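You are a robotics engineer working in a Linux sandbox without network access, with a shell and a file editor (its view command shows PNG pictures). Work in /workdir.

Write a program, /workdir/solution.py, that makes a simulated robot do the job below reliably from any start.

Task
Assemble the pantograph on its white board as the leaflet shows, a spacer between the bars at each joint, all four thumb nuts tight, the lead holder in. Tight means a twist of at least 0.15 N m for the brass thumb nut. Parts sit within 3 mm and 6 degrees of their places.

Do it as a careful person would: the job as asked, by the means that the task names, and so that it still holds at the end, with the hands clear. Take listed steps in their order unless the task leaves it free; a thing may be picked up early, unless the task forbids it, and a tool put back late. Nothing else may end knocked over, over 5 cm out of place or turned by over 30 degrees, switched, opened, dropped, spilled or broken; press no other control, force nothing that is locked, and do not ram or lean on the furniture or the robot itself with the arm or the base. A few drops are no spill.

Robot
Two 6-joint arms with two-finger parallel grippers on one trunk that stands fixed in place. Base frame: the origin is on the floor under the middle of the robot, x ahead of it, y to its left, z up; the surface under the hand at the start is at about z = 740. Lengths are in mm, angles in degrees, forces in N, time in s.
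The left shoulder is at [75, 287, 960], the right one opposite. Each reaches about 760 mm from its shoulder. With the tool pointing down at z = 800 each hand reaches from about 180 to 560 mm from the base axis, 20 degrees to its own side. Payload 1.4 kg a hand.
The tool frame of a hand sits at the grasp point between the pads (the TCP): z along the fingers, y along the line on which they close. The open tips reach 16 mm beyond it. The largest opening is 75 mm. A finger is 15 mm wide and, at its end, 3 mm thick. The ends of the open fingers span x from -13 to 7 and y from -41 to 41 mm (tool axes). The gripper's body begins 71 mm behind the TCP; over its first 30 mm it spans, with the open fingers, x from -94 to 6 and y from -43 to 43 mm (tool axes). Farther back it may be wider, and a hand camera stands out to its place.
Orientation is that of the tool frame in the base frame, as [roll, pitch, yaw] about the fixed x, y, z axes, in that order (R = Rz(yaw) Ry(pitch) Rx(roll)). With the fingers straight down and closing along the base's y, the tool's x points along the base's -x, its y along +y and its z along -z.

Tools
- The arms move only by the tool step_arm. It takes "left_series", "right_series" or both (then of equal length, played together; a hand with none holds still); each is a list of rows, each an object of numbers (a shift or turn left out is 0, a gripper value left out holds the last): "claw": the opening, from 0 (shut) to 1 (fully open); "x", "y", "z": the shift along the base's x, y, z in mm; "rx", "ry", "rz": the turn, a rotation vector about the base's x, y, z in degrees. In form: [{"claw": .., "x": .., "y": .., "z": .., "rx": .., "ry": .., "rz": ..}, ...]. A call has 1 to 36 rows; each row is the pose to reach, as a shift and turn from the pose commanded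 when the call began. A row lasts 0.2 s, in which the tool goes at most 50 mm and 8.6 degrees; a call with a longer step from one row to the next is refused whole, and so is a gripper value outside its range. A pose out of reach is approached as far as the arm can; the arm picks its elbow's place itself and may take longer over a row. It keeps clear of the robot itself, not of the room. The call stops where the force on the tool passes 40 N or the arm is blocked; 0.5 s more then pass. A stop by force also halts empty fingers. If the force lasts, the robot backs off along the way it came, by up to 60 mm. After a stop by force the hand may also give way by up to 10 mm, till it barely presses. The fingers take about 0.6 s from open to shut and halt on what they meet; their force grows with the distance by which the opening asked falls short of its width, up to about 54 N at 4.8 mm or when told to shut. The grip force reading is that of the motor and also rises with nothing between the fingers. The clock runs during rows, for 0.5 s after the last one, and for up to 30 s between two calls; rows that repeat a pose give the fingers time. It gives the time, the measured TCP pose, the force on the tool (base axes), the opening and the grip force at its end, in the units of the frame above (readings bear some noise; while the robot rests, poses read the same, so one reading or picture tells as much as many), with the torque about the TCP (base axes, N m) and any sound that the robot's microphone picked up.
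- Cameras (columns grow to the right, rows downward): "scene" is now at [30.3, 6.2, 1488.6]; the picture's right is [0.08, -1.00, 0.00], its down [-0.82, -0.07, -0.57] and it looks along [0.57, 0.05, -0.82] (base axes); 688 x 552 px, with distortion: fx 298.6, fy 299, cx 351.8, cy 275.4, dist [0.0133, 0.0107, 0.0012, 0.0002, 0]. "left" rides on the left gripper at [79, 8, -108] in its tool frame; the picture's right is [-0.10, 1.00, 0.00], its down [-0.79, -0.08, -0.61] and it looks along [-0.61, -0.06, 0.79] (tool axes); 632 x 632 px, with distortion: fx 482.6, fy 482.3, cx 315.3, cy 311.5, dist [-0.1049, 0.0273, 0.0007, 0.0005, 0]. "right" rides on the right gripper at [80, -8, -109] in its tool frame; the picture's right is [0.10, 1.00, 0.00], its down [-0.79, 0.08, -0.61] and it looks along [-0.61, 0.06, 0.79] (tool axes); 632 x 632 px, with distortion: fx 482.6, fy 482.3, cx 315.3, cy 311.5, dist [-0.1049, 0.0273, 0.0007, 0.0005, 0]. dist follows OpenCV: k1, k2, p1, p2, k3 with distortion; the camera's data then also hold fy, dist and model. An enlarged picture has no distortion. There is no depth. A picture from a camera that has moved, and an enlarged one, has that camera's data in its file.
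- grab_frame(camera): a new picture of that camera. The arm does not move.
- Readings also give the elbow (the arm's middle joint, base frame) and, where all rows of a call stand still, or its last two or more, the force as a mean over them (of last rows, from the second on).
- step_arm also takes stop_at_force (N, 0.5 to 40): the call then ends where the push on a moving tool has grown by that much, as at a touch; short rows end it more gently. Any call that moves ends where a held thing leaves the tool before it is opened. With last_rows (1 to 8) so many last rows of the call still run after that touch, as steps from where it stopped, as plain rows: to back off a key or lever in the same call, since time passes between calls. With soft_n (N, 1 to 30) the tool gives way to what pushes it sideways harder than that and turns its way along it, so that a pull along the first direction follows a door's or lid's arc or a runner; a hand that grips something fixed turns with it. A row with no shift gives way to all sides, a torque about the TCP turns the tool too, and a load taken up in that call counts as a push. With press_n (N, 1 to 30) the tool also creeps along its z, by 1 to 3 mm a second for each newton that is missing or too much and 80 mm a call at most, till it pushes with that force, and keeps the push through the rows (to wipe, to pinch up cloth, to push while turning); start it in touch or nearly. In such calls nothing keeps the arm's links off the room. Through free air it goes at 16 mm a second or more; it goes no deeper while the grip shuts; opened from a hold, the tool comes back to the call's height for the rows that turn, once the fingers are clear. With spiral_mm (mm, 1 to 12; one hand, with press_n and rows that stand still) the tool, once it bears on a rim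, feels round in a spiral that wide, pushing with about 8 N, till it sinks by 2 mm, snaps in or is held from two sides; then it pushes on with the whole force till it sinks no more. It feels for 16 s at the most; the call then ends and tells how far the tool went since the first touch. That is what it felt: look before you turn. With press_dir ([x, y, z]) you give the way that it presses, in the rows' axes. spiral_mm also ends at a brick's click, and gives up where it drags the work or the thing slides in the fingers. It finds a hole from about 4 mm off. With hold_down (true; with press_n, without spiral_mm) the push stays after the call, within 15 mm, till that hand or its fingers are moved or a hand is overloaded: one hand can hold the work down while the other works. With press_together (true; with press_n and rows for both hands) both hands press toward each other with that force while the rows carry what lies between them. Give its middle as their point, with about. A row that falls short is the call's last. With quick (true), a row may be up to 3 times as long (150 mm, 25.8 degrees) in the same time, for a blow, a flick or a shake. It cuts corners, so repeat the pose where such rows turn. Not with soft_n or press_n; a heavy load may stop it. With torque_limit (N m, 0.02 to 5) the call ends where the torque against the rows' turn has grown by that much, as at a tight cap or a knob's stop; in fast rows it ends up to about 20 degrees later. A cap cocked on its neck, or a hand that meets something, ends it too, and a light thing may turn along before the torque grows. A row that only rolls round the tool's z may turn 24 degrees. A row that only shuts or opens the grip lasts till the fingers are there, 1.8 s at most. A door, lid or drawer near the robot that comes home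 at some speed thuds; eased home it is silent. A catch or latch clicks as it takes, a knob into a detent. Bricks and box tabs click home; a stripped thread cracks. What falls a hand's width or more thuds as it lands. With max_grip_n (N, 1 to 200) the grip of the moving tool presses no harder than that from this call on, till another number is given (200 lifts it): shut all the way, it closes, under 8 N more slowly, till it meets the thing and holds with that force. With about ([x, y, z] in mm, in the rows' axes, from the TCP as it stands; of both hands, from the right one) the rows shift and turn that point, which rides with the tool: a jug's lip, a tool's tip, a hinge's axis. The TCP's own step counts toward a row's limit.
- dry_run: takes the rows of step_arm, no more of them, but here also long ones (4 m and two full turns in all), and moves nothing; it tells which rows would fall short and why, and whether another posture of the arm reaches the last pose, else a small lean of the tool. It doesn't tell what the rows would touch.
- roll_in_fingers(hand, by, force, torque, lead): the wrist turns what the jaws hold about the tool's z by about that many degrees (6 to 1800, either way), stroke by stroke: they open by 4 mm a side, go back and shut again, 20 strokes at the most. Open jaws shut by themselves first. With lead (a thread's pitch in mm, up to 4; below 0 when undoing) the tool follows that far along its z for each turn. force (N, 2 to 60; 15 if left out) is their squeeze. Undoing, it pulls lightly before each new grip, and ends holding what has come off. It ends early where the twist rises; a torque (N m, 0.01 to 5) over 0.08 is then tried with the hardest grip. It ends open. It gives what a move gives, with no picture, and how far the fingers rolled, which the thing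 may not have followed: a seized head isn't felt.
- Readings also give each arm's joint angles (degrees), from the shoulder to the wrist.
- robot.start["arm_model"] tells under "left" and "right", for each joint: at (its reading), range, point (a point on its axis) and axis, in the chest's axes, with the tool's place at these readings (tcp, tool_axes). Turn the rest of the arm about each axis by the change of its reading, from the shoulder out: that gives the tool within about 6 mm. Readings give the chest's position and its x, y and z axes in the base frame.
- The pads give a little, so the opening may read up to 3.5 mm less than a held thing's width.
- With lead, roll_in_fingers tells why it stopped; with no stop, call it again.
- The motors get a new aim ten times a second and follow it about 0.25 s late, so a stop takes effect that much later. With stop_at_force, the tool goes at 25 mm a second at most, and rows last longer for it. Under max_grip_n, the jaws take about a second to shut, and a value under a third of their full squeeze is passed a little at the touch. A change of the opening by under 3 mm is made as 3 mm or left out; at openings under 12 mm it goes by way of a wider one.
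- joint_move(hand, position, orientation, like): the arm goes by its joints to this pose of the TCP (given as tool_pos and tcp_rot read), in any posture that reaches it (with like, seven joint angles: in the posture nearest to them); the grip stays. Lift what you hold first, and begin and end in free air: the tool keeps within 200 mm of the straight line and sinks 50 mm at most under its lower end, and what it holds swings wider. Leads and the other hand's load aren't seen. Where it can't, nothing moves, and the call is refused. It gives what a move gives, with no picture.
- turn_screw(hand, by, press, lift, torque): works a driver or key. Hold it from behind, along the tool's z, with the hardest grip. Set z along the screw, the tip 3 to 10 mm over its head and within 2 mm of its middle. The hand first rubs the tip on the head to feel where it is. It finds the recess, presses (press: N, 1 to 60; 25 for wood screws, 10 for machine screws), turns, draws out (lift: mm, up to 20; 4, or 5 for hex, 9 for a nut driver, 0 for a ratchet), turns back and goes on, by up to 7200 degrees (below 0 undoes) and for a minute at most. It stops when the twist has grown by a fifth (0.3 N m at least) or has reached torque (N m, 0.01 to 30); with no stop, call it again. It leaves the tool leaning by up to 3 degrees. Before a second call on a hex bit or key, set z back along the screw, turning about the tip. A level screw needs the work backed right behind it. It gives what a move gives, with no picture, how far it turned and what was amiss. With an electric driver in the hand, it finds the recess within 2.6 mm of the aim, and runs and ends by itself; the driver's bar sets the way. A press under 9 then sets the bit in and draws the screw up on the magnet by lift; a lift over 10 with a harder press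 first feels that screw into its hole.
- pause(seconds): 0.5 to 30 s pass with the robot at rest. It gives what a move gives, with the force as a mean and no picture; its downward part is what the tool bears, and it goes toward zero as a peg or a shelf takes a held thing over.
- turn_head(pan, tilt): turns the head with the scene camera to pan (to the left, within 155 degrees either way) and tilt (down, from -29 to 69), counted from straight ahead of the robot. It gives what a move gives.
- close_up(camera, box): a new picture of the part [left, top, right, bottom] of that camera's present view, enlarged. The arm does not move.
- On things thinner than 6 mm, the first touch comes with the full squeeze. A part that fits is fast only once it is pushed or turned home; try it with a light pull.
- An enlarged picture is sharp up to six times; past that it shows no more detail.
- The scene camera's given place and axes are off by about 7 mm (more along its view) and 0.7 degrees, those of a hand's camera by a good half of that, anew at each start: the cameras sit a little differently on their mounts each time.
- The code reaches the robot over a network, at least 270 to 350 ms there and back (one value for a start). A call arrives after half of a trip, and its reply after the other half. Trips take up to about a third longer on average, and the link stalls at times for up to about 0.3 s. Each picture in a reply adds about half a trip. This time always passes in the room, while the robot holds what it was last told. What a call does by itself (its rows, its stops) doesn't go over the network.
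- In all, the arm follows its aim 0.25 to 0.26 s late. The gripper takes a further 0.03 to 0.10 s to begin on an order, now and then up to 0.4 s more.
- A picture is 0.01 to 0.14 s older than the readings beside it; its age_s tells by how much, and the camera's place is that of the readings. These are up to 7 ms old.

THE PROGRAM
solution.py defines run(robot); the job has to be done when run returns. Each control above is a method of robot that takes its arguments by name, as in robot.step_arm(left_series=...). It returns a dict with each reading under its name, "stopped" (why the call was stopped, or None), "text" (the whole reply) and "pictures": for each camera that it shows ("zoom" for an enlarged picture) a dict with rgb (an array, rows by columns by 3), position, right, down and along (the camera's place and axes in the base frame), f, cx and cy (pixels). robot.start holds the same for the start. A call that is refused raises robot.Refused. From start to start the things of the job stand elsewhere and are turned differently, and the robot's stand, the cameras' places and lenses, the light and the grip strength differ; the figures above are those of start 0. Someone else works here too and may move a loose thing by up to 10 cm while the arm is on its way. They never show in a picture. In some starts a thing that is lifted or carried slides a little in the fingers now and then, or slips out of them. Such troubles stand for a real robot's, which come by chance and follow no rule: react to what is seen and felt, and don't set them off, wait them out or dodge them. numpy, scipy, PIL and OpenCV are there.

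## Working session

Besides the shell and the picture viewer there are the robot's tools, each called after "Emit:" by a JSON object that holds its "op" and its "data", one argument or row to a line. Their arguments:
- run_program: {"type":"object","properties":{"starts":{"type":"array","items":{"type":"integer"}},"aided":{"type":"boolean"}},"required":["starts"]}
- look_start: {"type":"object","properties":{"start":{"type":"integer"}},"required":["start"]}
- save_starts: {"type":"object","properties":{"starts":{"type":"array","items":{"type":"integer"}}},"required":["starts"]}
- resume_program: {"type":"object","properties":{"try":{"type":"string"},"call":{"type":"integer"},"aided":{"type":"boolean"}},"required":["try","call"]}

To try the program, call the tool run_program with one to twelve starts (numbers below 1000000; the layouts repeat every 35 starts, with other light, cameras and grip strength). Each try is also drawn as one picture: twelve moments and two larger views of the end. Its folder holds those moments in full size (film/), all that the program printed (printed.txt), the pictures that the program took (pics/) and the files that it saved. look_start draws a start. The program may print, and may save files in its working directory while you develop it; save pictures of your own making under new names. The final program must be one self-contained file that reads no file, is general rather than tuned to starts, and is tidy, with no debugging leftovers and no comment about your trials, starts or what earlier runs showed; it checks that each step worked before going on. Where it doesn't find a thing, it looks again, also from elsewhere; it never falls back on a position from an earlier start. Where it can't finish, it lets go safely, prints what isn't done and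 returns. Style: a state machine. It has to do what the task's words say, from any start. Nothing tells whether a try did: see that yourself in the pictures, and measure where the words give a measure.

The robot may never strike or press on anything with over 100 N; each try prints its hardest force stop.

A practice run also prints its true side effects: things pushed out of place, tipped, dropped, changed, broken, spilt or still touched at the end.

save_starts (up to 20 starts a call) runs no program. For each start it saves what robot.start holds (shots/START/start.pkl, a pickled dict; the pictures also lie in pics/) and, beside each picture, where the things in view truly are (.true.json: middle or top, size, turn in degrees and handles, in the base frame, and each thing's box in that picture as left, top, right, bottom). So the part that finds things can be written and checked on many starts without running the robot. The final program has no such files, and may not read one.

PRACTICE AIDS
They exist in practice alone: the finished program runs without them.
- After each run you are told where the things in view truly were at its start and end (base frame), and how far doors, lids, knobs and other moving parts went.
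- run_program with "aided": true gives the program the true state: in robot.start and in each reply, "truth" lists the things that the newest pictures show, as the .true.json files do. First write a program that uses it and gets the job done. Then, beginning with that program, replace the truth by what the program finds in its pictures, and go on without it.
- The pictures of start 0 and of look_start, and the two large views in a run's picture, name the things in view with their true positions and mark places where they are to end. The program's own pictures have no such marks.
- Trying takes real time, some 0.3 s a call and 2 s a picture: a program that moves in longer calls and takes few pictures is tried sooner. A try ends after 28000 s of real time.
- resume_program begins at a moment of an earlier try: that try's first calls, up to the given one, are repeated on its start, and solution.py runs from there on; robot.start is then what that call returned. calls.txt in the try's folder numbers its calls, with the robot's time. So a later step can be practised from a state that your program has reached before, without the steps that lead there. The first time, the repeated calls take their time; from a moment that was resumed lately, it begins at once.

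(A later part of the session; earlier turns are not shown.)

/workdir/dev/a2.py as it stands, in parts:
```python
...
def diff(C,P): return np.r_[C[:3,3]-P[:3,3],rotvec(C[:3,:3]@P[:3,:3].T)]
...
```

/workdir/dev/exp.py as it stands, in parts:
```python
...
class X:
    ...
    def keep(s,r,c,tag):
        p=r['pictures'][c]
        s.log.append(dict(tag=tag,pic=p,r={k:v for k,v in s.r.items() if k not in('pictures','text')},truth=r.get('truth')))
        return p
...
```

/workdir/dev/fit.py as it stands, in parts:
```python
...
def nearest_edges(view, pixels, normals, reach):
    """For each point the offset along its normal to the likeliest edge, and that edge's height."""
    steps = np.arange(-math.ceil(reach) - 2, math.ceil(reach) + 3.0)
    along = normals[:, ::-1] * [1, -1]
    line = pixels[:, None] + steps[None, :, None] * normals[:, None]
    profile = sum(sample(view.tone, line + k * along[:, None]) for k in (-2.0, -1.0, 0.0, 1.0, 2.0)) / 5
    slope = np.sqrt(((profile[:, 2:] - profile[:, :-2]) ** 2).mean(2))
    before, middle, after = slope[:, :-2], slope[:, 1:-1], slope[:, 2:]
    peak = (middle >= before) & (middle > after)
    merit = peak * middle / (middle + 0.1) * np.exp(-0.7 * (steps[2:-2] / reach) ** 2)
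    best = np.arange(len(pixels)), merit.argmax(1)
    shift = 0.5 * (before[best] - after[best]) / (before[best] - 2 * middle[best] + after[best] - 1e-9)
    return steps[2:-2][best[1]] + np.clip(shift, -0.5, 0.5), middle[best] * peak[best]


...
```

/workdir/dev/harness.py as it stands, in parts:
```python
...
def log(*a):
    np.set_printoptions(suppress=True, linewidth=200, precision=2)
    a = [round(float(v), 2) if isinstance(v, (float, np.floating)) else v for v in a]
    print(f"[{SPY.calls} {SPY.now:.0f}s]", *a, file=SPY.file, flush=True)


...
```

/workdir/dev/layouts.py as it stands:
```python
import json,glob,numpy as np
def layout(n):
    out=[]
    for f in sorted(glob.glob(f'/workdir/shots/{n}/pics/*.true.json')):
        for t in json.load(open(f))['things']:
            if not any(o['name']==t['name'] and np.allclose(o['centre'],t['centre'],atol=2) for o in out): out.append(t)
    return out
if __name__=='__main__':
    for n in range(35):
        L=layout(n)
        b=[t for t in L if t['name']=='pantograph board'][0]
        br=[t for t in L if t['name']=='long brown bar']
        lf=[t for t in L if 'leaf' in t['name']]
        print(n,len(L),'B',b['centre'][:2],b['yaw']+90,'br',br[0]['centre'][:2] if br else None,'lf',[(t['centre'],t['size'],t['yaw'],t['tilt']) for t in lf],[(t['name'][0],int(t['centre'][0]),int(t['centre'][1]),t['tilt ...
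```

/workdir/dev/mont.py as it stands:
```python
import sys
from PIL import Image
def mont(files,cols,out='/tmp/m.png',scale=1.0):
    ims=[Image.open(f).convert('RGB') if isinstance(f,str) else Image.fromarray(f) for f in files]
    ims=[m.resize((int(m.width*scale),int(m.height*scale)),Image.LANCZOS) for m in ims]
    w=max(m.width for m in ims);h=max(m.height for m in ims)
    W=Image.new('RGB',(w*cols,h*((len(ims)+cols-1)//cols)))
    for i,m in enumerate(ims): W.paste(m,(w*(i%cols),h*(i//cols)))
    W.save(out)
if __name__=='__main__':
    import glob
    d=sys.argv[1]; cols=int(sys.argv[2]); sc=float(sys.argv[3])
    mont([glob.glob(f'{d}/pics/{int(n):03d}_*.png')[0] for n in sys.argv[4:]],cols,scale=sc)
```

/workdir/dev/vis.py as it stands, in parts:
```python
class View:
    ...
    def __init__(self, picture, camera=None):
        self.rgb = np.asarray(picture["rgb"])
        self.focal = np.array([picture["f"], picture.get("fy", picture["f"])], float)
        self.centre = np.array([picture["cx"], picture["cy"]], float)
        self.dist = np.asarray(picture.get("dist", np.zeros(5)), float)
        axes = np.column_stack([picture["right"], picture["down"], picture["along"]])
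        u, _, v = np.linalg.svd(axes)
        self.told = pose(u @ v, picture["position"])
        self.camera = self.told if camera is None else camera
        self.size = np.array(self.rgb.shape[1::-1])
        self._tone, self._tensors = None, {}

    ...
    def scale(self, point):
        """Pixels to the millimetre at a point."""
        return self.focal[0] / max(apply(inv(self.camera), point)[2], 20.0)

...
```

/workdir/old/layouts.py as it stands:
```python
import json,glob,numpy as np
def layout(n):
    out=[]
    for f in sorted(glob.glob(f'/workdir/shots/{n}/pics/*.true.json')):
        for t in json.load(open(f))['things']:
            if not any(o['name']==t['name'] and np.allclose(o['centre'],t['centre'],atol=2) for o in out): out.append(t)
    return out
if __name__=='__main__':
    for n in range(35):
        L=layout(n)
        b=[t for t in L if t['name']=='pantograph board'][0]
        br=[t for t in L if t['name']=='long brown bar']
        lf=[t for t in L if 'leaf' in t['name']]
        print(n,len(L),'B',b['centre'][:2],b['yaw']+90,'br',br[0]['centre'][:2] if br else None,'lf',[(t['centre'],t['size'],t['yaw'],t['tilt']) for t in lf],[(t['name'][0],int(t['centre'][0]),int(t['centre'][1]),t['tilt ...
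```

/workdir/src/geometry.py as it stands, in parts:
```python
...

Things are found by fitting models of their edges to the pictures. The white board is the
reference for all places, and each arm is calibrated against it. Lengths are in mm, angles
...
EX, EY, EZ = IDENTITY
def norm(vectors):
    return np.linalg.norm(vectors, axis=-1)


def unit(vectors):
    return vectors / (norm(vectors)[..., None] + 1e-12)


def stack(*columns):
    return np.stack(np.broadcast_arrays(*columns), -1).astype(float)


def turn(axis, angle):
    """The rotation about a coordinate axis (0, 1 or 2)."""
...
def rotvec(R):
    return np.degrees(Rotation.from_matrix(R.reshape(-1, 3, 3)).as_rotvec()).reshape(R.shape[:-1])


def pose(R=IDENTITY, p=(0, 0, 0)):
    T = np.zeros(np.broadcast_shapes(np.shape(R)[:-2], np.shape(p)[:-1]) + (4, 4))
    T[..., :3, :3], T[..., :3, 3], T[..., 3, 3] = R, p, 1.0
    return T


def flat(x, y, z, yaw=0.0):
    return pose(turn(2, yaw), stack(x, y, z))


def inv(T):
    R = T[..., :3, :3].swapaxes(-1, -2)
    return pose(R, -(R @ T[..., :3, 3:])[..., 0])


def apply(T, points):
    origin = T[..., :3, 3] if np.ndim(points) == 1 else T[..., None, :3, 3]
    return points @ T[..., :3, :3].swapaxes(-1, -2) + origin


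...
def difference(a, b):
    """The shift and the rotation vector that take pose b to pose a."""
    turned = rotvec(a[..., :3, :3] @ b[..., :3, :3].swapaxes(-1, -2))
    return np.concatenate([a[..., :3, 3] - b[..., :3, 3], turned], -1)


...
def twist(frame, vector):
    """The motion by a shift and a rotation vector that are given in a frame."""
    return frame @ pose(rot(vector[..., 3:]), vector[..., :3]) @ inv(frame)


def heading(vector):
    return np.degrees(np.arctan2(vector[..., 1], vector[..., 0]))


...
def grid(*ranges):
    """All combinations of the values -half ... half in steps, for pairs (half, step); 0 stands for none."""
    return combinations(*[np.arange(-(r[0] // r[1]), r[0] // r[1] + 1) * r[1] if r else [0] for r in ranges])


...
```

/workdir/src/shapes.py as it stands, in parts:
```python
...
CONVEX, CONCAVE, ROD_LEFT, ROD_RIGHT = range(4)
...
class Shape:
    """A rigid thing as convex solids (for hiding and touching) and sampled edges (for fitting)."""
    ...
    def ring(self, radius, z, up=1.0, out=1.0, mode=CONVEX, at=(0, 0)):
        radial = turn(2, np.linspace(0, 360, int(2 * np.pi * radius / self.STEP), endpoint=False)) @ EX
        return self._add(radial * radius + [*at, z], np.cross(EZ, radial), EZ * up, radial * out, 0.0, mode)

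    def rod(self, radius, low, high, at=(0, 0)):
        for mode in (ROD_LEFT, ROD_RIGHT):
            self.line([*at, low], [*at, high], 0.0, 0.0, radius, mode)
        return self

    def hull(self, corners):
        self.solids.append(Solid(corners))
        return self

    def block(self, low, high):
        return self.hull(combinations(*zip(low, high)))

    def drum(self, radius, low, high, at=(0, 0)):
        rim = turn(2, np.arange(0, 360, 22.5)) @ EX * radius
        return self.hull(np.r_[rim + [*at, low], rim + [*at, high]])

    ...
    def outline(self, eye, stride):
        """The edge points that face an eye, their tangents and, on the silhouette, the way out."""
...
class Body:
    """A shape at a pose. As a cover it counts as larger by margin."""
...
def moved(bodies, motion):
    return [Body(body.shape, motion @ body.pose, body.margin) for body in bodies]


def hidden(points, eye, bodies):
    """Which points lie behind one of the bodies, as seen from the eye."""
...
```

View /tmp/m.png

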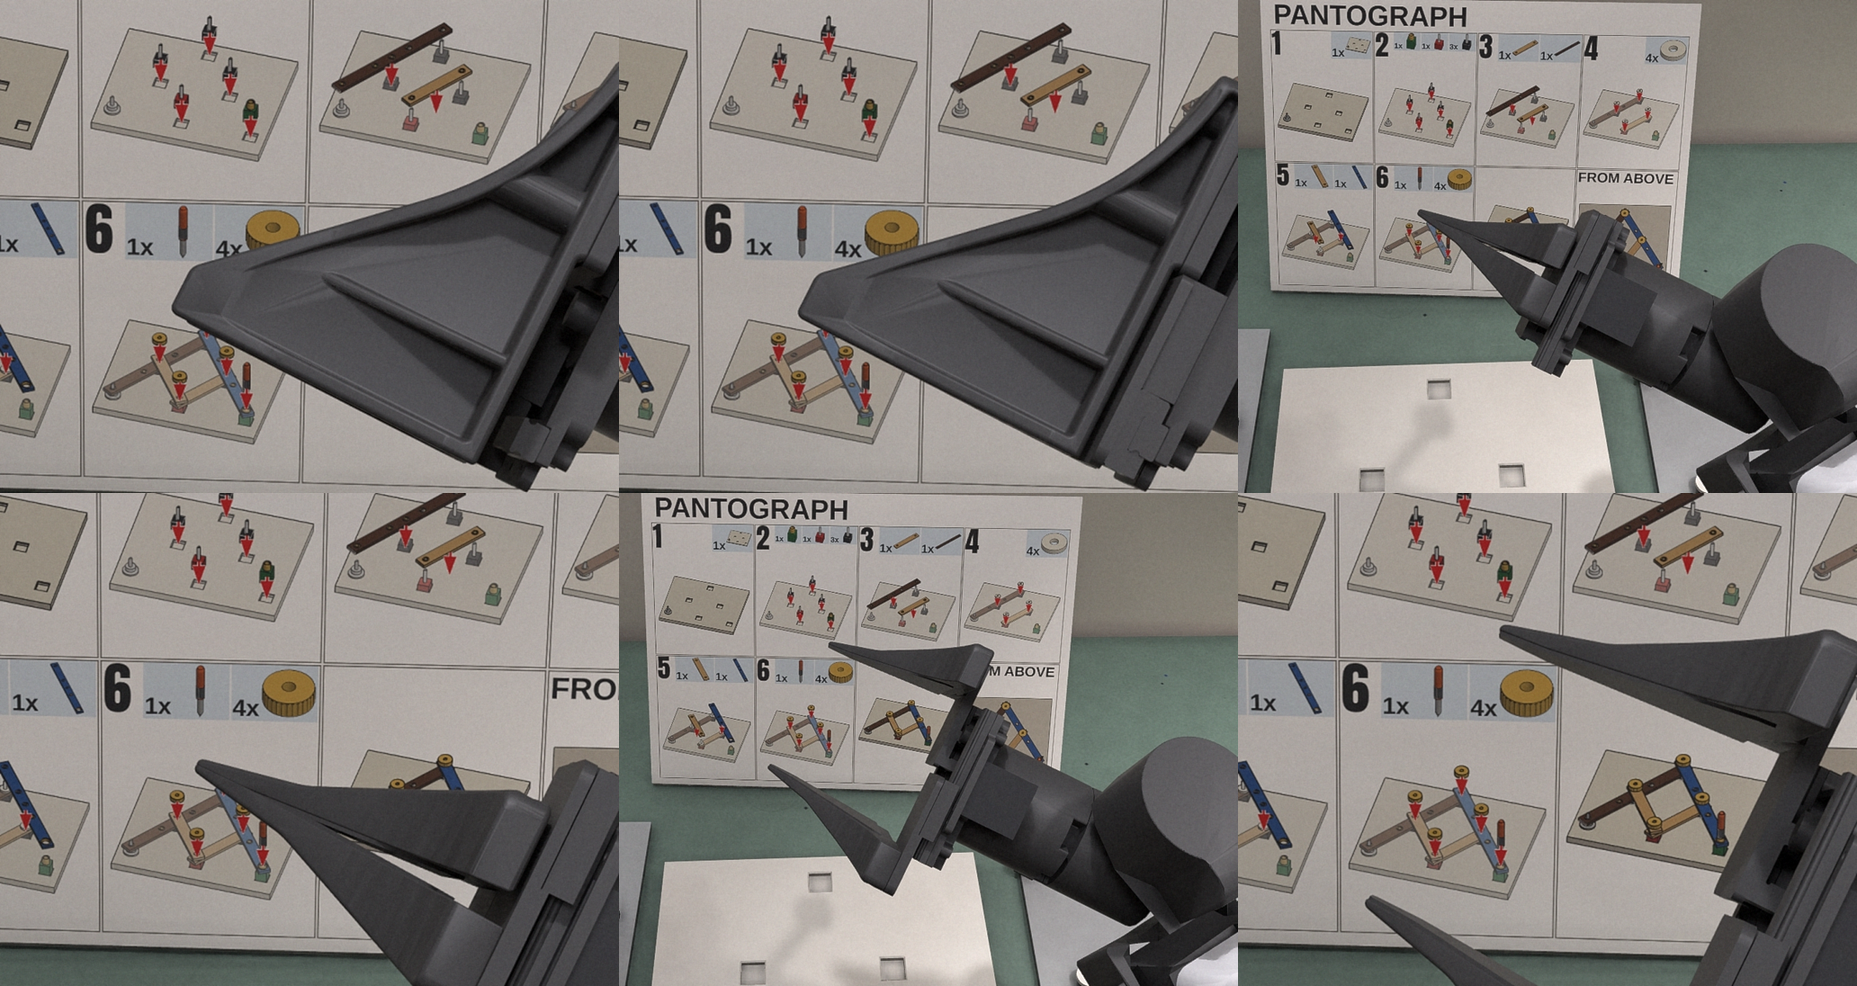

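View /tmp/m2.png

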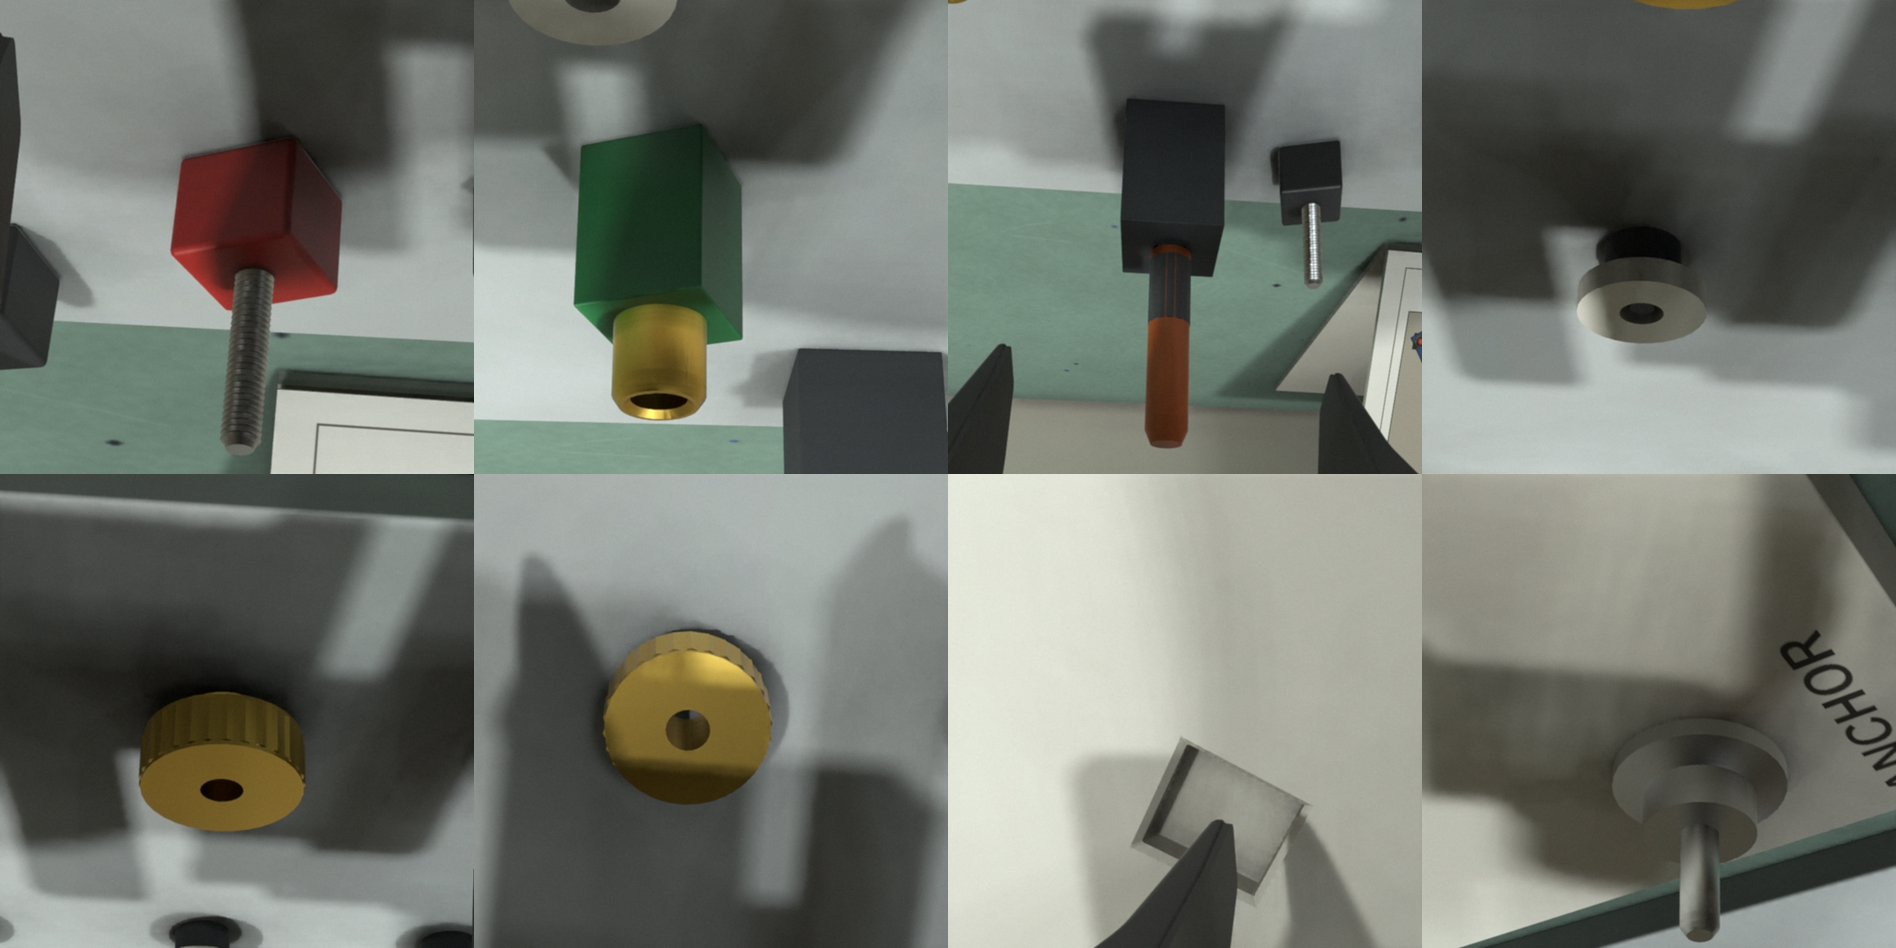

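```bash
cd /workdir/src
cat > camera.py <<'E'
# ---------------------------------------------------------------- pictures

@dataclass(eq=False)
class View:
    """A picture with its lens, the pose of its camera and what may be in the way in it."""
    rgb: np.ndarray
    camera: np.ndarray
    focal: np.ndarray
    centre: np.ndarray
    dist: np.ndarray
    covers: tuple = ()
    source: "View" = None

    @classmethod
    def of(cls, picture):
        u, _, v = np.linalg.svd(np.column_stack([picture["right"], picture["down"], picture["along"]]))
        return cls(np.asarray(picture["rgb"]), pose(u @ v, picture["position"]),
                   stack(picture["f"], picture.get("fy", picture["f"])), stack(picture["cx"], picture["cy"]),
                   np.asarray(picture.get("dist", np.zeros(5)), float))

    @property
    def eye(self):
        return self.camera[:3, 3]

    @property
    def size(self):
        return np.array(self.rgb.shape[1::-1])

    @functools.cached_property
    def tone(self):
        return np.log(cv2.GaussianBlur(self.rgb.astype(np.float32), (0, 0), 0.6) + 40.0)

    def project(self, points):
        local = apply(inv(self.camera), points)
        x, y = (local[..., k] / np.maximum(local[..., 2], 1.0) for k in (0, 1))
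        (k1, k2, p1, p2, _), r2 = self.dist, np.minimum(x * x + y * y, 2.5)
        gain = 1 + k1 * r2 + k2 * r2 * r2
        bent = stack(x * gain + 2 * p1 * x * y + p2 * (r2 + 2 * x * x), y * gain + p1 * (r2 + 2 * y * y) + 2 * p2 * x * y)
        return bent * self.focal + self.centre

    def scale(self, point):
        """Pixels to the millimetre at a point."""
        return self.focal[0] / max(apply(inv(self.camera), point)[2], 20.0)

    def shows(self, points, border=4):
        pixels, ahead = self.project(points), apply(inv(self.camera), points)[..., 2] > 30
        inside = ahead & ((pixels > border) & (pixels < self.size - 1 - border)).all(-1)
        return inside if self.source is None else inside & self.source.shows(points, border)

    def crop(self, point, span, scale):
        """The picture of a span round a point that a camera turned toward it would take."""
        along = unit(point - self.eye)
        right = unit(np.cross(self.camera[:3, 1], along))
        camera = pose(np.column_stack([right, np.cross(along, right), along]), self.eye)
        count, distance = int(span * scale), norm(point - self.eye)
        steps = (np.arange(count) - (count - 1) / 2) / scale
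        pixels = self.project(apply(camera, stack(steps[None], steps[:, None], distance)))
        rgb = cv2.GaussianBlur(self.rgb, (0, 0), max(0.4 * self.scale(point) / scale - 0.2, 0.1))
        return View(sample(rgb, pixels), camera, np.full(2, scale * distance), np.full(2, (count - 1) / 2),
                    np.zeros(5), self.covers, self)


def sample(image, pixels):
    """The image's values at any array of pixels."""
    listed = np.asarray(pixels, np.float32).reshape(-1, 2)
    padded = np.r_[listed, np.zeros((-len(listed) % 1024 or 1024, 2), np.float32)].reshape(-1, 1024, 2)
    values = cv2.remap(image, padded[..., 0], padded[..., 1], cv2.INTER_LINEAR, borderMode=cv2.BORDER_REPLICATE)
    return values.reshape(padded.size // 2, -1)[:len(listed)].reshape(pixels.shape[:-1] + image.shape[2:])


def take_picture(robot, camera, lens=None, point=None, span=None):
    """A new picture; given a point and the camera's whole view as lens, enlarged to a span round it."""
    if point is None:
        return View.of(robot.grab_frame(camera=camera)["pictures"][camera])
    half = np.clip(span * lens.scale(point) / lens.size[0], 1 / 6, 0.99) * lens.size / 2
    centre = np.clip(lens.project(point), half, lens.size - half)
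    box = [int(round(v)) for v in (*(centre - half), *(centre + half))]
    return View.of(robot.close_up(camera=camera, box=box)["pictures"]["zoom"])


# ---------------------------------------------------------------- fitting edges

def visible_edges(view, bodies, covers=(), spacing=4.0):
    """The bodies' edge points that the view shows, with their tangents and ways out."""
    found = []
    for body in bodies:
        stride = int(np.clip(spacing / view.scale(body.pose[:3, 3]) / Shape.STEP, 1, 24))
        points, tangents, outward = body.shape.outline(apply(inv(body.pose), view.eye), stride)
        found.append(np.stack([apply(body.pose, points), tangents @ body.pose[:3, :3].T, outward @ body.pose[:3, :3].T]))
    edges = np.concatenate(found, 1)
    edges = edges[:, view.shows(edges[0])]
    return edges[:, ~hidden(edges[0], view.eye, [*bodies, *covers, *view.covers])]


def edge_normals(view, points, tangents):
    pixels = view.project(points)
    return pixels, unit(view.project(points + 0.2 * tangents) - pixels)[..., ::-1] * [-1, 1]


def gradient_products(tone, blur):
    """The structure tensor of the colours, scaled so that a step reads about its height squared."""
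    soft, gain = cv2.GaussianBlur(tone, (0, 0), blur), 2.5 * math.hypot(blur, 1.0) / 8
    gx, gy = cv2.Sobel(soft, cv2.CV_32F, 1, 0) * gain, cv2.Sobel(soft, cv2.CV_32F, 0, 1) * gain
    return np.dstack([(gx * gx).mean(2), (gx * gy).mean(2), (gy * gy).mean(2)])


def edge_strength(products, normals):
    """Between 0 and 1: how clearly edges with those normals run there."""
    (xx, xy, yy), (nx, ny) = np.moveaxis(products, -1, 0), np.moveaxis(normals.astype(np.float32), -1, 0)
    across = np.maximum(xx * nx * nx + 2 * xy * nx * ny + yy * ny * ny, 0)
    height, share = np.sqrt(across), across / (xx + yy + 1e-5)
    return height / (height + 0.08) * share * share * share


def nearest_edges(view, pixels, normals, reach):
    """For each point the offset along its normal to the likeliest edge, and that edge's height."""
    steps = np.arange(-reach - 2, reach + 3.0)
    line, along = pixels[:, None] + steps[:, None] * normals[:, None], normals[:, None, ::-1] * [1, -1]
    profile = np.mean([sample(view.tone, line + k * along) for k in range(-2, 3)], 0)
    slope = np.sqrt(((profile[:, 2:] - profile[:, :-2]) ** 2).mean(2))
    before, middle, after = slope[:, :-2], slope[:, 1:-1], slope[:, 2:]
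    height = middle * ((middle >= before) & (middle > after))
    best = np.arange(len(pixels)), (height / (height + 0.1) * np.exp(-0.7 * (steps[2:-2] / reach) ** 2)).argmax(1)
    shift = 0.5 * (before[best] - after[best]) / (before[best] - 2 * middle[best] + after[best] - 1e-9)
    return steps[2:-2][best[1]] + np.clip(shift, -0.5, 0.5), height[best]


@dataclass
class Fit:
    motion: np.ndarray
    vector: np.ndarray
    spread: np.ndarray
    support: float
    count: int


def fit_edges(shots, frame, sigma, start=np.zeros(6), reaches=(8, 6, 4, 3, 2, 2), covers=()):
    """Moves bodies together till their edges lie on those in the pictures.

    A shot is a view and the bodies in it; sigma is the expected size of the motion along and
    about the axes of the frame. The support is the share of edge points that found an edge.
    """
    vector, prior = np.array(start, float), np.diag(np.asarray(sigma, float) ** -2)
    for reach in reaches:
        motion = twist(frame, vector)
        nudges, rows = twist(frame, vector + 0.02 * np.eye(6)) @ inv(motion), []
        for view, bodies in shots:
            points, tangents, _ = visible_edges(view, moved(bodies, motion), covers)
            pixels, normals = edge_normals(view, points, tangents)
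            slopes = ((view.project(apply(nudges, points)) - pixels) * normals).sum(-1) / 0.02
            rows.append(np.column_stack([*slopes, *nearest_edges(view, pixels, normals, reach)]))
        J, miss, height = np.split(np.concatenate(rows), [6, 7], 1)
        if len(J) < 10:
            return Fit(motion, vector, np.asarray(sigma, float), 0.0, len(J))
        step = np.zeros((6, 1))
        for tolerance in np.geomspace(reach * 0.6, max(0.6, reach * 0.25), 5):
            weight = height ** 2 / (height ** 2 + 0.04 ** 2) / (1 + ((miss - J @ step) / tolerance) ** 2) ** 2
            information = J.T @ (J * weight) + prior
            step = np.linalg.solve(information, J.T @ (weight * miss) - prior @ vector[:, None])
        vector = vector + step[:, 0]
    support = float(np.mean((np.abs(miss - J @ step) < 1.2) & (height > 0.025)))
    return Fit(twist(frame, vector), vector, np.sqrt(np.diag(np.linalg.inv(information))), support, len(J))


def search_edges(view, bodies, frame, vectors, blur, covers=()):
    """The edge strength that the bodies gather under each of many trial motions."""
    points, tangents, _ = visible_edges(view, bodies, covers)
    if len(points) < 10:
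        return np.zeros(len(vectors))
    chosen = np.linspace(0, len(points) - 1, min(len(points), 160)).astype(int)
    products, scores = gradient_products(view.tone, blur), []
    for motions in np.array_split(twist(frame, vectors), len(vectors) // 1500 + 1):
        trial = apply(motions, points[chosen])
        pixels, normals = edge_normals(view, trial, apply(pose(motions[:, :3, :3]), tangents[chosen]))
        scores.append((edge_strength(sample(products, pixels), normals) * view.shows(trial)).mean(1))
    return np.concatenate(scores)


def align(shots, frame, sigma, vectors, blur=2.0, tries=2, covers=(), **options):
    """The best fit from the most promising of the trial motions."""
    scores = sum(search_edges(view, bodies, frame, vectors, blur, covers) for view, bodies in shots)
    steps, fits = [np.diff(np.unique(values)).min(initial=np.inf) for values in vectors.T], []
    for _ in range(min(tries, len(vectors))):
        start = vectors[scores.argmax()]
        fits.append(fit_edges(shots, frame, sigma, start, covers=covers, **options))
        scores[(np.abs(vectors - start) < 1.5 * np.array(steps)).all(1)] = -1.0
    return max(fits, key=lambda fit: fit.support)
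E
cat > parts.py <<'E'
# ---------------------------------------------------------------- the kit

TABLE, MAT_TOP, BOARD_TOP = 740.0, 749.0, 756.0
SPOTS = {"anchor": (-83, 122), "tracer": (-83, 0), "pencil": (-83, -122), "left": (7, 61), "right": (7, -61), "top": (97, 0)}
POCKETS = ("tracer", "pencil", "left", "right", "top")
LINK = math.dist(SPOTS["left"], SPOTS["top"])
POCKET_DEPTH, STUD_TIP, SLEEVE_TIP = 6.0, 41.0, 35.0


def board_shape():
    """The board's edges, its pockets and its anchor pin; the origin is in the middle of its top."""
    shape = Shape().box([-125, -148, -16], [125, 148, 0], foot=False)
    shape.solids = []
    for spot, out in itertools.product(POCKETS, (EX, EY, -EX, -EY)):
        centre, along = stack(*SPOTS[spot], 0), np.cross(EZ, out)
        shape.line(centre + out * 11.4 - along * 10, centre + out * 11.4 + along * 10)
        for depth, half in ((1.0, 8.0), (POCKET_DEPTH, 5.5)):
            middle = centre + out * 10.4 - EZ * depth
            shape.line(middle - along * half, middle + along * half, EZ, -out, mode=CONCAVE)
    at = SPOTS["anchor"]
    shape.ring(14, 2, at=at).ring(9, 12, at=at).rod(9, 5, 12, at).rod(3, 14, 28, at).ring(2, 30, at=at)
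    return shape.drum(14, 0, 2, at).drum(9, 2, 12, at).drum(3, 12, 30, at)


def slab_shape():
    """The bulk of the board, with a slight rise on each pocket so that nothing is laid there."""
    shape = Shape().block([-125, -148, -16], [125, 148, 0])
    for x, y in map(SPOTS.get, POCKETS):
        shape.block([x - 12, y - 12, -1], [x + 12, y + 12, 0.3])
    return shape


def mat_shape():
    return Shape().box([-150, -130, -9], [150, 130, 0], foot=False)


def rack_shape():
    return Shape().box([-44, -116, 0], [-36, 116, 12], foot=False).box([36, -116, 0], [44, 116, 12], foot=False)


def stands_shape():
    """The holder's stand and the spacers' pedestals on the mat of small parts."""
    shape = Shape().box([102.5, -35, 0], [132.5, -5, 41], foot=False)
    for y in (90, 35, -20, -75):
        shape.drum(6.5, 0, 8, (-25, y)).drum(2, 8, 11, (-25, y))
    return shape


def leaflet_shape():
    """The leaflet, leaning back from its lower edge at the origin."""
    corners = np.array([[0, -210, 4], [0, 210, 4], [150, 210, 264], [150, -210, 264]])
    shape = Shape().hull(np.r_[corners, corners * [1, 1, 0]])
    for a, b in zip(corners, np.roll(corners, 1, 0)):
        shape.line(a, b, -EX)
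    return shape


def pivot_shape():
    shape = Shape().box([-10, -10, 0], [10, 10, 18], 0.9).ring(3, 18, mode=CONCAVE)
    return shape.rod(3, 19, 45.5).ring(2, 47).drum(3, 18, 47)


def socket_shape():
    shape = Shape().box([-10, -10, 0], [10, 10, 28], 0.3).ring(7, 28, mode=CONCAVE)
    return shape.rod(7, 28.5, 39).ring(6, 41).drum(7, 28, 41)


def spacer_shape():
    shape = Shape().ring(10, 4).ring(10, 0, up=-1).ring(3.3, 4, out=0).ring(3.3, 0, up=-1, out=0)
    return shape.rod(10, 0.5, 3.5).drum(10, 0, 4)


def nut_shape():
    shape = Shape().ring(12.3, 13).ring(12.3, 4, up=-1).ring(3.3, 13, out=0).ring(3.3, 0, up=-1, out=0)
    return shape.ring(7, 0, up=-1, out=0).rod(12.3, 4.5, 12.5).drum(12.3, 4, 13).drum(7, 0, 4)


def bar_shape(half, eyelets):
    """A bar along x; an eyelet is its place and its inner and outer radius."""
    shape = Shape().box([-half, -11, 0], [half, 11, 6], 0.3)
    for x, inner, outer in eyelets:
        shape.ring(inner, 6, out=0, at=(x, 0)).ring(outer, 6, out=0, at=(x, 0))
    return shape


def holder_shape():
    shape = Shape().rod(4, 8, 37).rod(6, 39, 97).ring(6, 38, up=-1).ring(6, 62, up=0).ring(4.2, 100)
    return shape.drum(1, 0, 6).drum(4, 6, 38).drum(6, 38, 100)


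BOARD, SLAB, MAT, RACK, STANDS, LEAFLET = (
    board_shape(), slab_shape(), mat_shape(), rack_shape(), stands_shape(), leaflet_shape())
PLATFORM = Body(Shape().block([-100, -425, TABLE], [172, 425, 900]), pose())
HOLDER_IN_STAND = flat(117.5, -20, 4)
E
cat > /tmp/lib.py <<'E'
import os,json,glob,pickle,sys,time
from PIL import Image
sys.path.insert(0,'/workdir/dev')
from mont import mont
from layouts import layout
D='/workdir/src'
for _f in open(D+'/order.txt').read().split():
    exec(compile(open(D+'/'+_f).read(),_f,'exec'))
np.set_printoptions(suppress=True,linewidth=170,precision=2)
def loadfile(f):
    p=json.load(open(f[:-4]+'.json')); p['rgb']=np.array(Image.open(f).convert('RGB')); return p
def loadpic(run,n):
    return loadfile(glob.glob(f'/workdir/runs/{run}*/pics/{n:03d}_*.png')[0])
def draw(view,bodies,covers=(),up=1,img=None,col=(255,0,255),gamma=0.8):
    if img is None:
        img=cv2.resize(((view.rgb/255.)**gamma*255).astype(np.uint8),None,fx=up,fy=up,interpolation=cv2.INTER_CUBIC)
    if bodies:
        p=view.project(visible_edges(view,bodies,covers)[0])
        for u in (p+0.5)*up-0.5: cv2.circle(img,(int(u[0]*16),int(u[1]*16)),10,col,-1,cv2.LINE_AA,4)
    return img
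SURVEYS=(0,1,3,4,5,7,9,12,13,19,25,32)
def survey_pics(s):
    return [loadfile(f) for f in sorted(glob.glob(f'/workdir/runs/008_start{s}/pics/*.png'))[-4:]]
E
cp /tmp/lib.py /workdir/src/lib.py; echo "geometry.py shapes.py camera.py parts.py" > order.txt
cat > /tmp/t1.py <<'E'
import sys; sys.path.insert(0,'/workdir/src')
from lib import *
imgs=[]
for s in SURVEYS:
    w,zb,zl,zr=[View.of(p) for p in survey_pics(s)]
    L=layout(s); tb=[t for t in L if t['name']=='pantograph board'][0]; br=[t for t in L if 'brown' in t['name']][0]['centre']
    t=time.time()
    F=flat(500,90,BOARD_TOP)
    f=align([(w,[Body(BOARD,F)])],F,[200,200,.1,.01,.01,20],grid((180,6),(222,6),0,0,0,(15,3)),1.5,4,reaches=(4,3,2,2))
    B=f.motion@F; t1=time.time()-t
    g=align([(zb,[Body(BOARD,B)])],B,[9,9,9,1,1,2],grid((6,2),(6,2),0,0,0,(2,1)))
    B2=g.motion@B; B=flat(*B2[:2,3],BOARD_TOP,heading(B2[:3,0])); C=B@inv(B2)
    for v in (w,zb,zl,zr): v.camera=C@v.camera
    TB=flat(*tb['centre'][:2],BOARD_TOP,tb['yaw']+90); toT=TB@inv(B)
    out=[]
    for v,dy,extra in((zl,305,RACK),(zr,-305,STANDS)):
        F=flat(B[0,3],B[1,3]+dy,MAT_TOP)
        m=align([(w,[Body(MAT,F),Body(extra,F)])],F,[200,200,.1,.01,.01,20],grid((150,5),(130,5),0,0,0,(6,3)),1.2,3,reaches=(4,3,2,2))
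        F=m.motion@F
        m2=align([(v,[Body(MAT,F),Body(extra,F)])],F,[5,5,1,.2,.2,2],grid((6,2),(6,2),0,0,0,(2,1)))
        F=m2.motion@F; out.append(F)
        print('   mat',round(m.support,2),round(m2.support,2),(toT@F)[:3,3]-[br[0],br[1],0],rotvec(F[:3,:3]))
    F=flat(out[0][0,3]+200,out[0][1,3]-315,TABLE)
    lf=align([(w,[Body(LEAFLET,F)])],F,[50,50,8,.01,3,3],grid((40,4),(60,4),0,0,(4,2),0),1.2,3,reaches=(4,3,2,2)); LF=lf.motion@F
    print(s,round(t1,1),round(f.support,2),round(g.support,2),g.vector,difference(B,TB),'leaf',round(lf.support,2),lf.vector)
    if s in(0,32): 
        bodies=[Body(BOARD,B),Body(MAT,out[0]),Body(RACK,out[0]),Body(MAT,out[1]),Body(STANDS,out[1]),Body(LEAFLET,LF)]
        imgs+=[draw(v,bodies) for v in (w,zl,zr)]
mont(imgs,3,scale=0.9)
E
python3 /tmp/t1.py
```

```text
   mat 0.83 0.83 [ -2.66  30.53 748.4 ] [-0.01 -0.01 -0.66]
   mat 0.95 0.89 [   2.51 -589.53  748.36] [ 0.04 -0.03 -0.61]
0 2.9 0.96 0.89 [-3.06 -2.24  2.94  0.03 -0.69 -0.42] [13.58 -6.63  0.    0.    0.   -1.1 ] leaf 1.0 [-15.41   1.81   3.7    0.     0.23  -2.81]
   mat 0.87 0.77 [ -1.89  29.69 748.33] [-0.02  0.01  0.09]
   mat 0.95 0.93 [   4.68 -584.38  748.4 ] [ 0.06 -0.03  0.28]
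1 3.0 0.59 0.91 [-11.31  -3.75  14.66  -0.42  -0.57  -2.11] [ 9.48 -7.96  0.    0.    0.   -0.21] leaf 1.0 [-9.42 15.21  3.5  -0.    0.34  1.06]
   mat 0.83 0.81 [ -0.61  30.68 748.25] [-0.04 -0.03 -0.31]
   mat 0.96 0.93 [   0.61 -589.63  748.33] [ 0.02 -0.06 -0.27]
3 2.5 0.75 0.91 [-9.03 -8.06 12.37  0.86 -0.09 -0.36] [-6.44 13.89  0.    0.    0.   -0.39] leaf 1.0 [-13.29  44.09   4.03  -0.     0.22  -0.62]
   mat 0.84 0.83 [  0.95  30.97 748.36] [-0.03 -0.02  0.54]
   mat 0.94 0.92 [  -0.7  -589.39  748.53] [ 0.02 -0.03  0.59]
4 2.8 0.95 0.92 [-4.11 -1.72  4.03 -0.02 -0.14 -0.4 ] [2.27 8.01 0.   0.   0.   0.73] leaf 1.0 [-7.9  59.9   3.72 -0.    0.43  0.79]
   mat 0.9 0.79 [  1.35  30.4  748.42] [-0.04 -0.01  0.32]
   mat 0.93 0.96 [  -1.35 -589.52  748.8 ] [0.02 0.   0.35]
5 4.0 0.65 0.9 [-7.19 -2.43  9.4   0.14 -0.47 -1.47] [-3.46  3.18  0.    0.    0.    0.58] leaf 1.0 [-8.8  16.34  3.32 -0.    0.22  1.93]
   mat 0.86 0.79 [ -1.06  29.92 748.19] [-0.05  0.    0.52]
   mat 0.98 0.96 [   1.34 -590.02  748.38] [ 0.   -0.05  0.54]
7 3.9 0.96 0.91 [-0.29 -0.53 -1.23 -0.35  0.56 -0.03] [-10.65   1.54   0.     0.     0.     0.31] leaf 1.0 [-15.24   6.53   3.36   0.     0.19   0.65]
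   mat 0.91 0.82 [  0.34  30.11 748.27] [-0.06 -0.02  0.42]
   mat 0.95 0.93 [  -0.04 -589.74  749.13] [0.01 0.01 0.45]
9 3.5 0.97 0.9 [-2.14 -0.72  1.4   0.1  -0.02 -0.03] [-13.88  -3.73   0.     0.     0.     0.45] leaf 1.0 [-16.27  69.13   3.98   0.     0.54  -0.06]
   mat 0.86 0.78 [  0.41  30.45 748.59] [-0.02  0.04  0.43]
   mat 0.96 0.93 [   0.46 -589.58  748.46] [ 0.05 -0.02  0.46]
12 2.6 0.98 0.89 [-1.28 -1.41  1.86  0.1  -0.66 -0.03] [1.66 3.43 0.   0.   0.   0.44] leaf 1.0 [-15.9    6.62   3.55   0.     0.34   0.52]
   mat 0.8 0.8 [  0.29  30.33 748.31] [ 0.01 -0.02 -0.25]
   mat 0.92 0.93 [   0.46 -589.89  748.36] [ 0.04 -0.07 -0.21]
13 3.4 0.93 0.9 [-5.1  -3.09  5.37 -0.35 -0.42 -0.41] [ 3.25 -5.46  0.    0.    0.   -0.24] leaf 1.0 [-17.58  72.54   3.84   0.     0.08  -0.67]
   mat 0.91 0.83 [  1.94  29.97 748.31] [-0.05  0.01 -0.32]
   mat 0.94 0.92 [  -2.18 -590.26  748.72] [ 0.03 -0.02 -0.28]
19 3.2 0.98 0.92 [ 0.52 -0.56 -2.19 -0.2   0.16 -0.04] [ 0.52 -2.51  0.    0.    0.    0.07] leaf 1.0 [-9.87 64.5   2.8   0.    0.07  0.63]
   mat 0.82 0.82 [  0.66  29.84 748.38] [-0.03 -0.    0.73]
   mat 0.93 0.94 [   0.24 -590.13  748.74] [ 0.02 -0.02  0.77]
25 3.8 0.87 0.91 [-6.81 -2.77  7.64 -0.46 -0.52 -0.41] [2.05 3.85 0.   0.   0.   0.79] leaf 1.0 [-13.97   8.4    3.45  -0.     0.16   0.73]
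   mat 0.89 0.81 [  2.4   30.07 748.19] [-0.01 -0.04  0.44]
   mat 0.95 0.93 [  -0.94 -590.25  748.89] [0.02 0.   0.48]
32 3.1 0.92 0.93 [-1.11 -0.63 -0.5  -0.14  0.23 -0.05] [-8.33  1.12  0.    0.    0.    0.75] leaf 1.0 [-16.01   7.09   4.05   0.     0.42   0.48]
```

View /tmp/m.png

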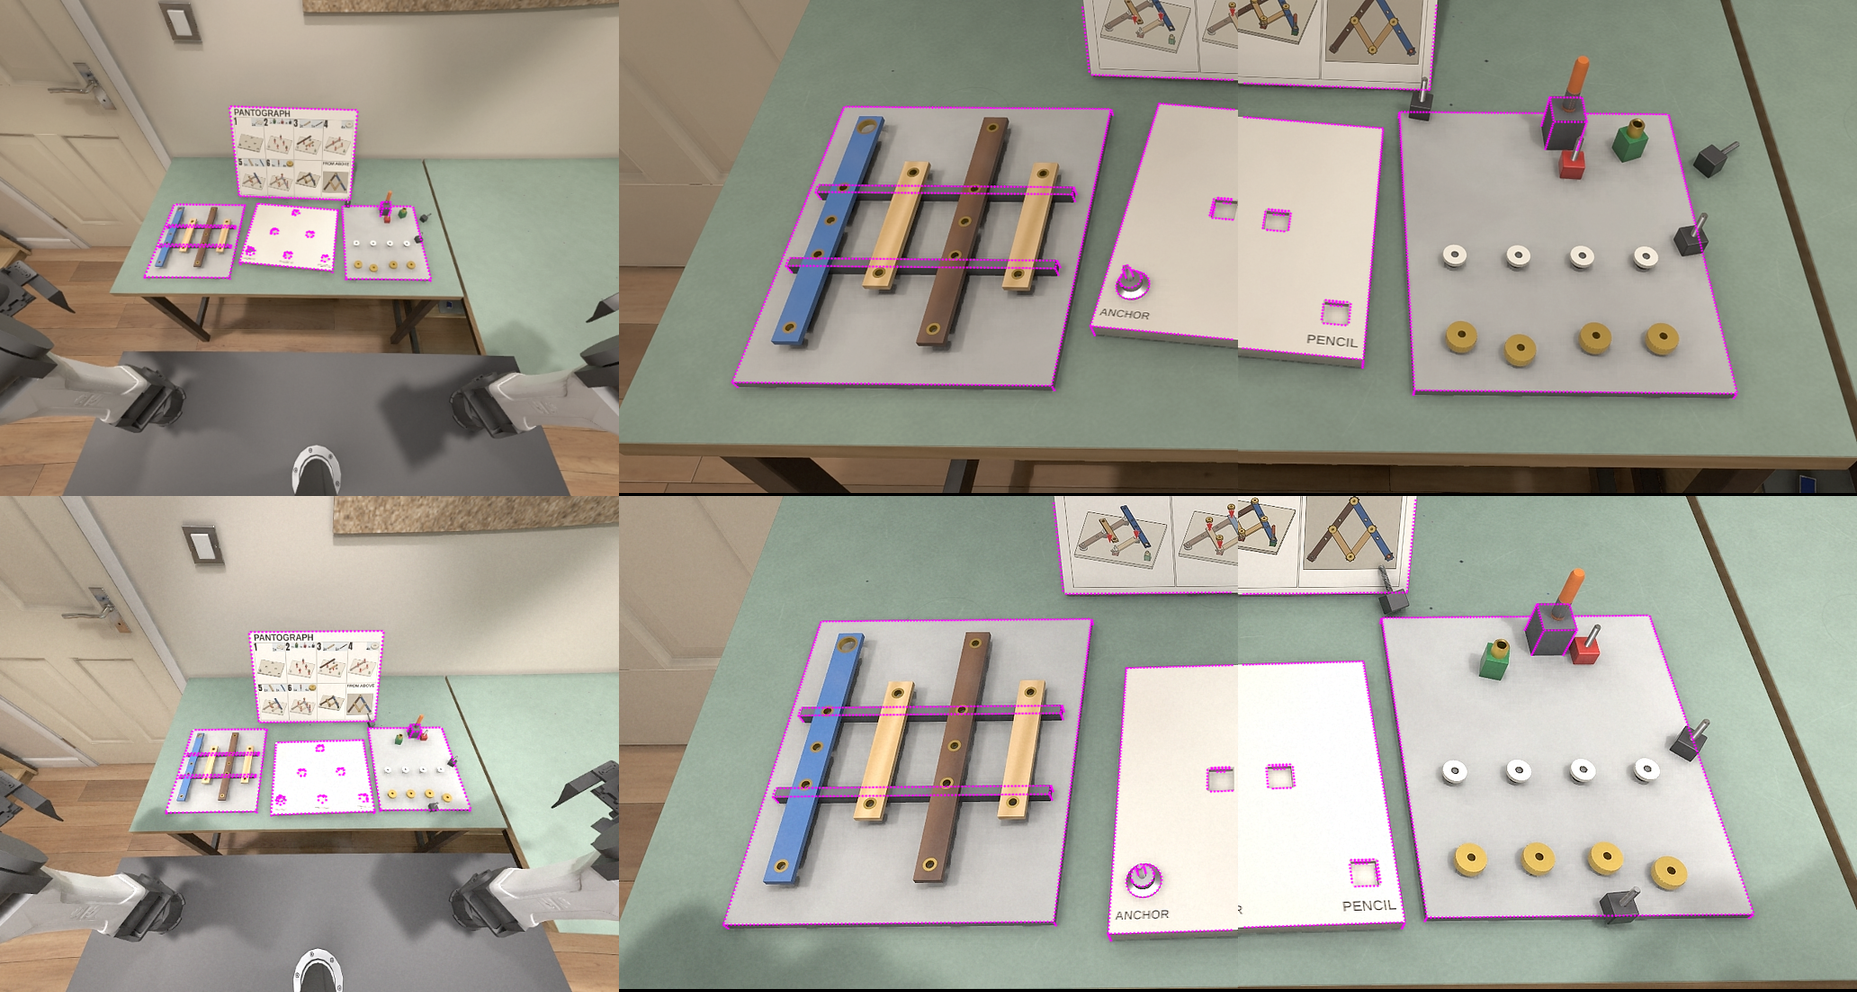

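```bash
cd /workdir/src
sed -i 's/corners = np.array(\[\[0, -210, 4\], \[0, 210, 4\], \[150, 210, 264\], \[150, -210, 264\]\])/corners = np.array([[0, -210, 8], [0, 210, 8], [150, 210, 268], [150, -210, 268]])/' parts.py
cat > /tmp/t2.py <<'E'
import sys; sys.path.insert(0,'/workdir/src')
from lib import *
import collections
st=collections.defaultdict(list); keep={}
def feat(rgb,grey):
    l=np.log((rgb+8.0)/(grey+8.0)); return np.stack([l.max(-1),l[...,0]-l[...,1],l[...,2]-l[...,1]],-1)
for s in SURVEYS:
    w,zb,zl,zr=[View.of(p) for p in survey_pics(s)]
    L=layout(s); tb=[t for t in L if t['name']=='pantograph board'][0]; br=[t for t in L if 'brown' in t['name']][0]['centre']
    TB=flat(*tb['centre'][:2],BOARD_TOP,tb['yaw']+90)
    g=align([(zb,[Body(BOARD,TB)])],TB,[12,12,12,1,1,2],grid((24,2),(24,2),(10,10),0,0,(2,1)),tries=3)
    C=inv(g.motion)
    for v in (w,zb,zl,zr): v.camera=C@v.camera
    keep[s]=C
    M=np.array([br[0],br[1]-590,749]); pts=M+grid((130,10),(110,10),0)
    grey=np.median(sample(zr.rgb,zr.project(pts)),0)
    grey2=np.median(sample(zl.rgb,zl.project(pts+[0,620,0])),0)
    print(s,round(g.support,2),grey,grey2)
    st['table'].append(feat(np.median(sample(zr.rgb,zr.project(M+[-180,0,-9]+grid(0,(110,10),0))),0)[None],grey))
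    st['board'].append(feat(np.median(sample(zb.rgb,zb.project(apply(TB,grid((100,10),(100,10),0)))),0)[None],grey))
    st['stand'].append(feat(sample(zr.rgb,zr.project(M+[102.5,-20,20]+grid(0,(8,4),(12,4)))),grey))
    for t in L:
        n=t['name']; c=np.array(t['centre']); z0,z1=t['foot_top_z']
        if t['tilt']>5 or 'board' in n: continue
        T=flat(c[0],c[1],z0,t['yaw']); v=zl if 'bar' in n else zr
        if 'bar' in n: p=grid((45,15),(7,7),0)[:,:]*[1,1,0]+[0,0,6]; p=p[np.abs(p[:,1])>1]
        elif 'nut' in n: p=turn(2,np.arange(0,360,45.))@[8,0,13]
        elif 'spacer' in n: p=turn(2,np.arange(0,360,45.))@[6.5,0,4]
        elif 'holder' in n: p=np.array([[0,0,z] for z in (72,80,88)])
        else: p=grid((4,4),(4,4),0)+[0,0,6]
        st[n].append(feat(sample(v.rgb,v.project(apply(T,p))),grey))
for n,v in st.items():
    a=np.concatenate(v); print(f'{n:22s}',np.percentile(a,[3,50,97],axis=0).T.round(2).tolist())
pickle.dump(keep,open('/tmp/camfix.pkl','wb'))
E
python3 /tmp/t2.py
```

```text
0 0.89 [165. 159. 150.] [134. 127. 119.]
1 0.91 [174. 167. 153.] [126. 120. 113.]
3 0.92 [175. 170. 158.] [132. 128. 119.]
4 0.92 [169. 164. 148.] [126. 122. 106.]
5 0.9 [224. 205. 189.] [158. 145. 133.]
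7 0.91 [148. 147. 137.] [96. 93. 89.]
9 0.9 [149. 141. 125.] [118. 110.  94.]
12 0.89 [166. 154. 140.] [109.  95.  90.]
13 0.9 [206. 202. 186.] [145. 137. 127.]
19 0.92 [162. 150. 135.] [134. 123. 109.]
25 0.91 [204. 189. 176.] [144. 134. 123.]
32 0.93 [213. 210. 205.] [172. 169. 162.]
table                  [[-0.23, -0.19, -0.17], [-0.14, -0.13, -0.12], [-0.09, -0.08, -0.07]]
board                  [[0.07, 0.14, 0.19], [0.02, 0.03, 0.04], [-0.04, -0.04, -0.03]]
stand                  [[-1.32, -1.04, -0.59], [-0.06, -0.02, 0.03], [-0.01, 0.04, 0.07]]
long brown bar         [[-0.85, -0.63, -0.43], [0.25, 0.29, 0.35], [-0.3, -0.2, -0.11]]
short pale bar         [[-0.03, 0.1, 0.21], [0.17, 0.2, 0.22], [-0.41, -0.35, -0.29]]
long blue bar          [[-0.18, -0.09, 0.03], [-0.45, -0.4, -0.34], [0.41, 0.45, 0.49]]
white spacer           [[0.21, 0.34, 0.39], [-0.09, 0.0, 0.02], [-0.04, -0.02, 0.06]]
black pivot            [[-1.37, -1.03, -0.62], [-0.02, 0.01, 0.04], [-0.02, 0.02, 0.05]]
red tracer pivot       [[-0.56, 0.01, 0.16], [0.7, 0.97, 1.16], [-0.1, -0.06, -0.0]]
green pencil socket    [[-0.88, -0.71, -0.33], [-0.6, -0.52, -0.37], [-0.42, -0.36, -0.27]]
orange lead holder     [[-0.12, -0.05, 0.01], [0.64, 0.67, 0.69], [-0.68, -0.6, -0.56]]
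brass thumb nut        [[-0.03, 0.1, 0.4], [0.16, 0.2, 0.22], [-0.8, -0.74, -0.69]]
```

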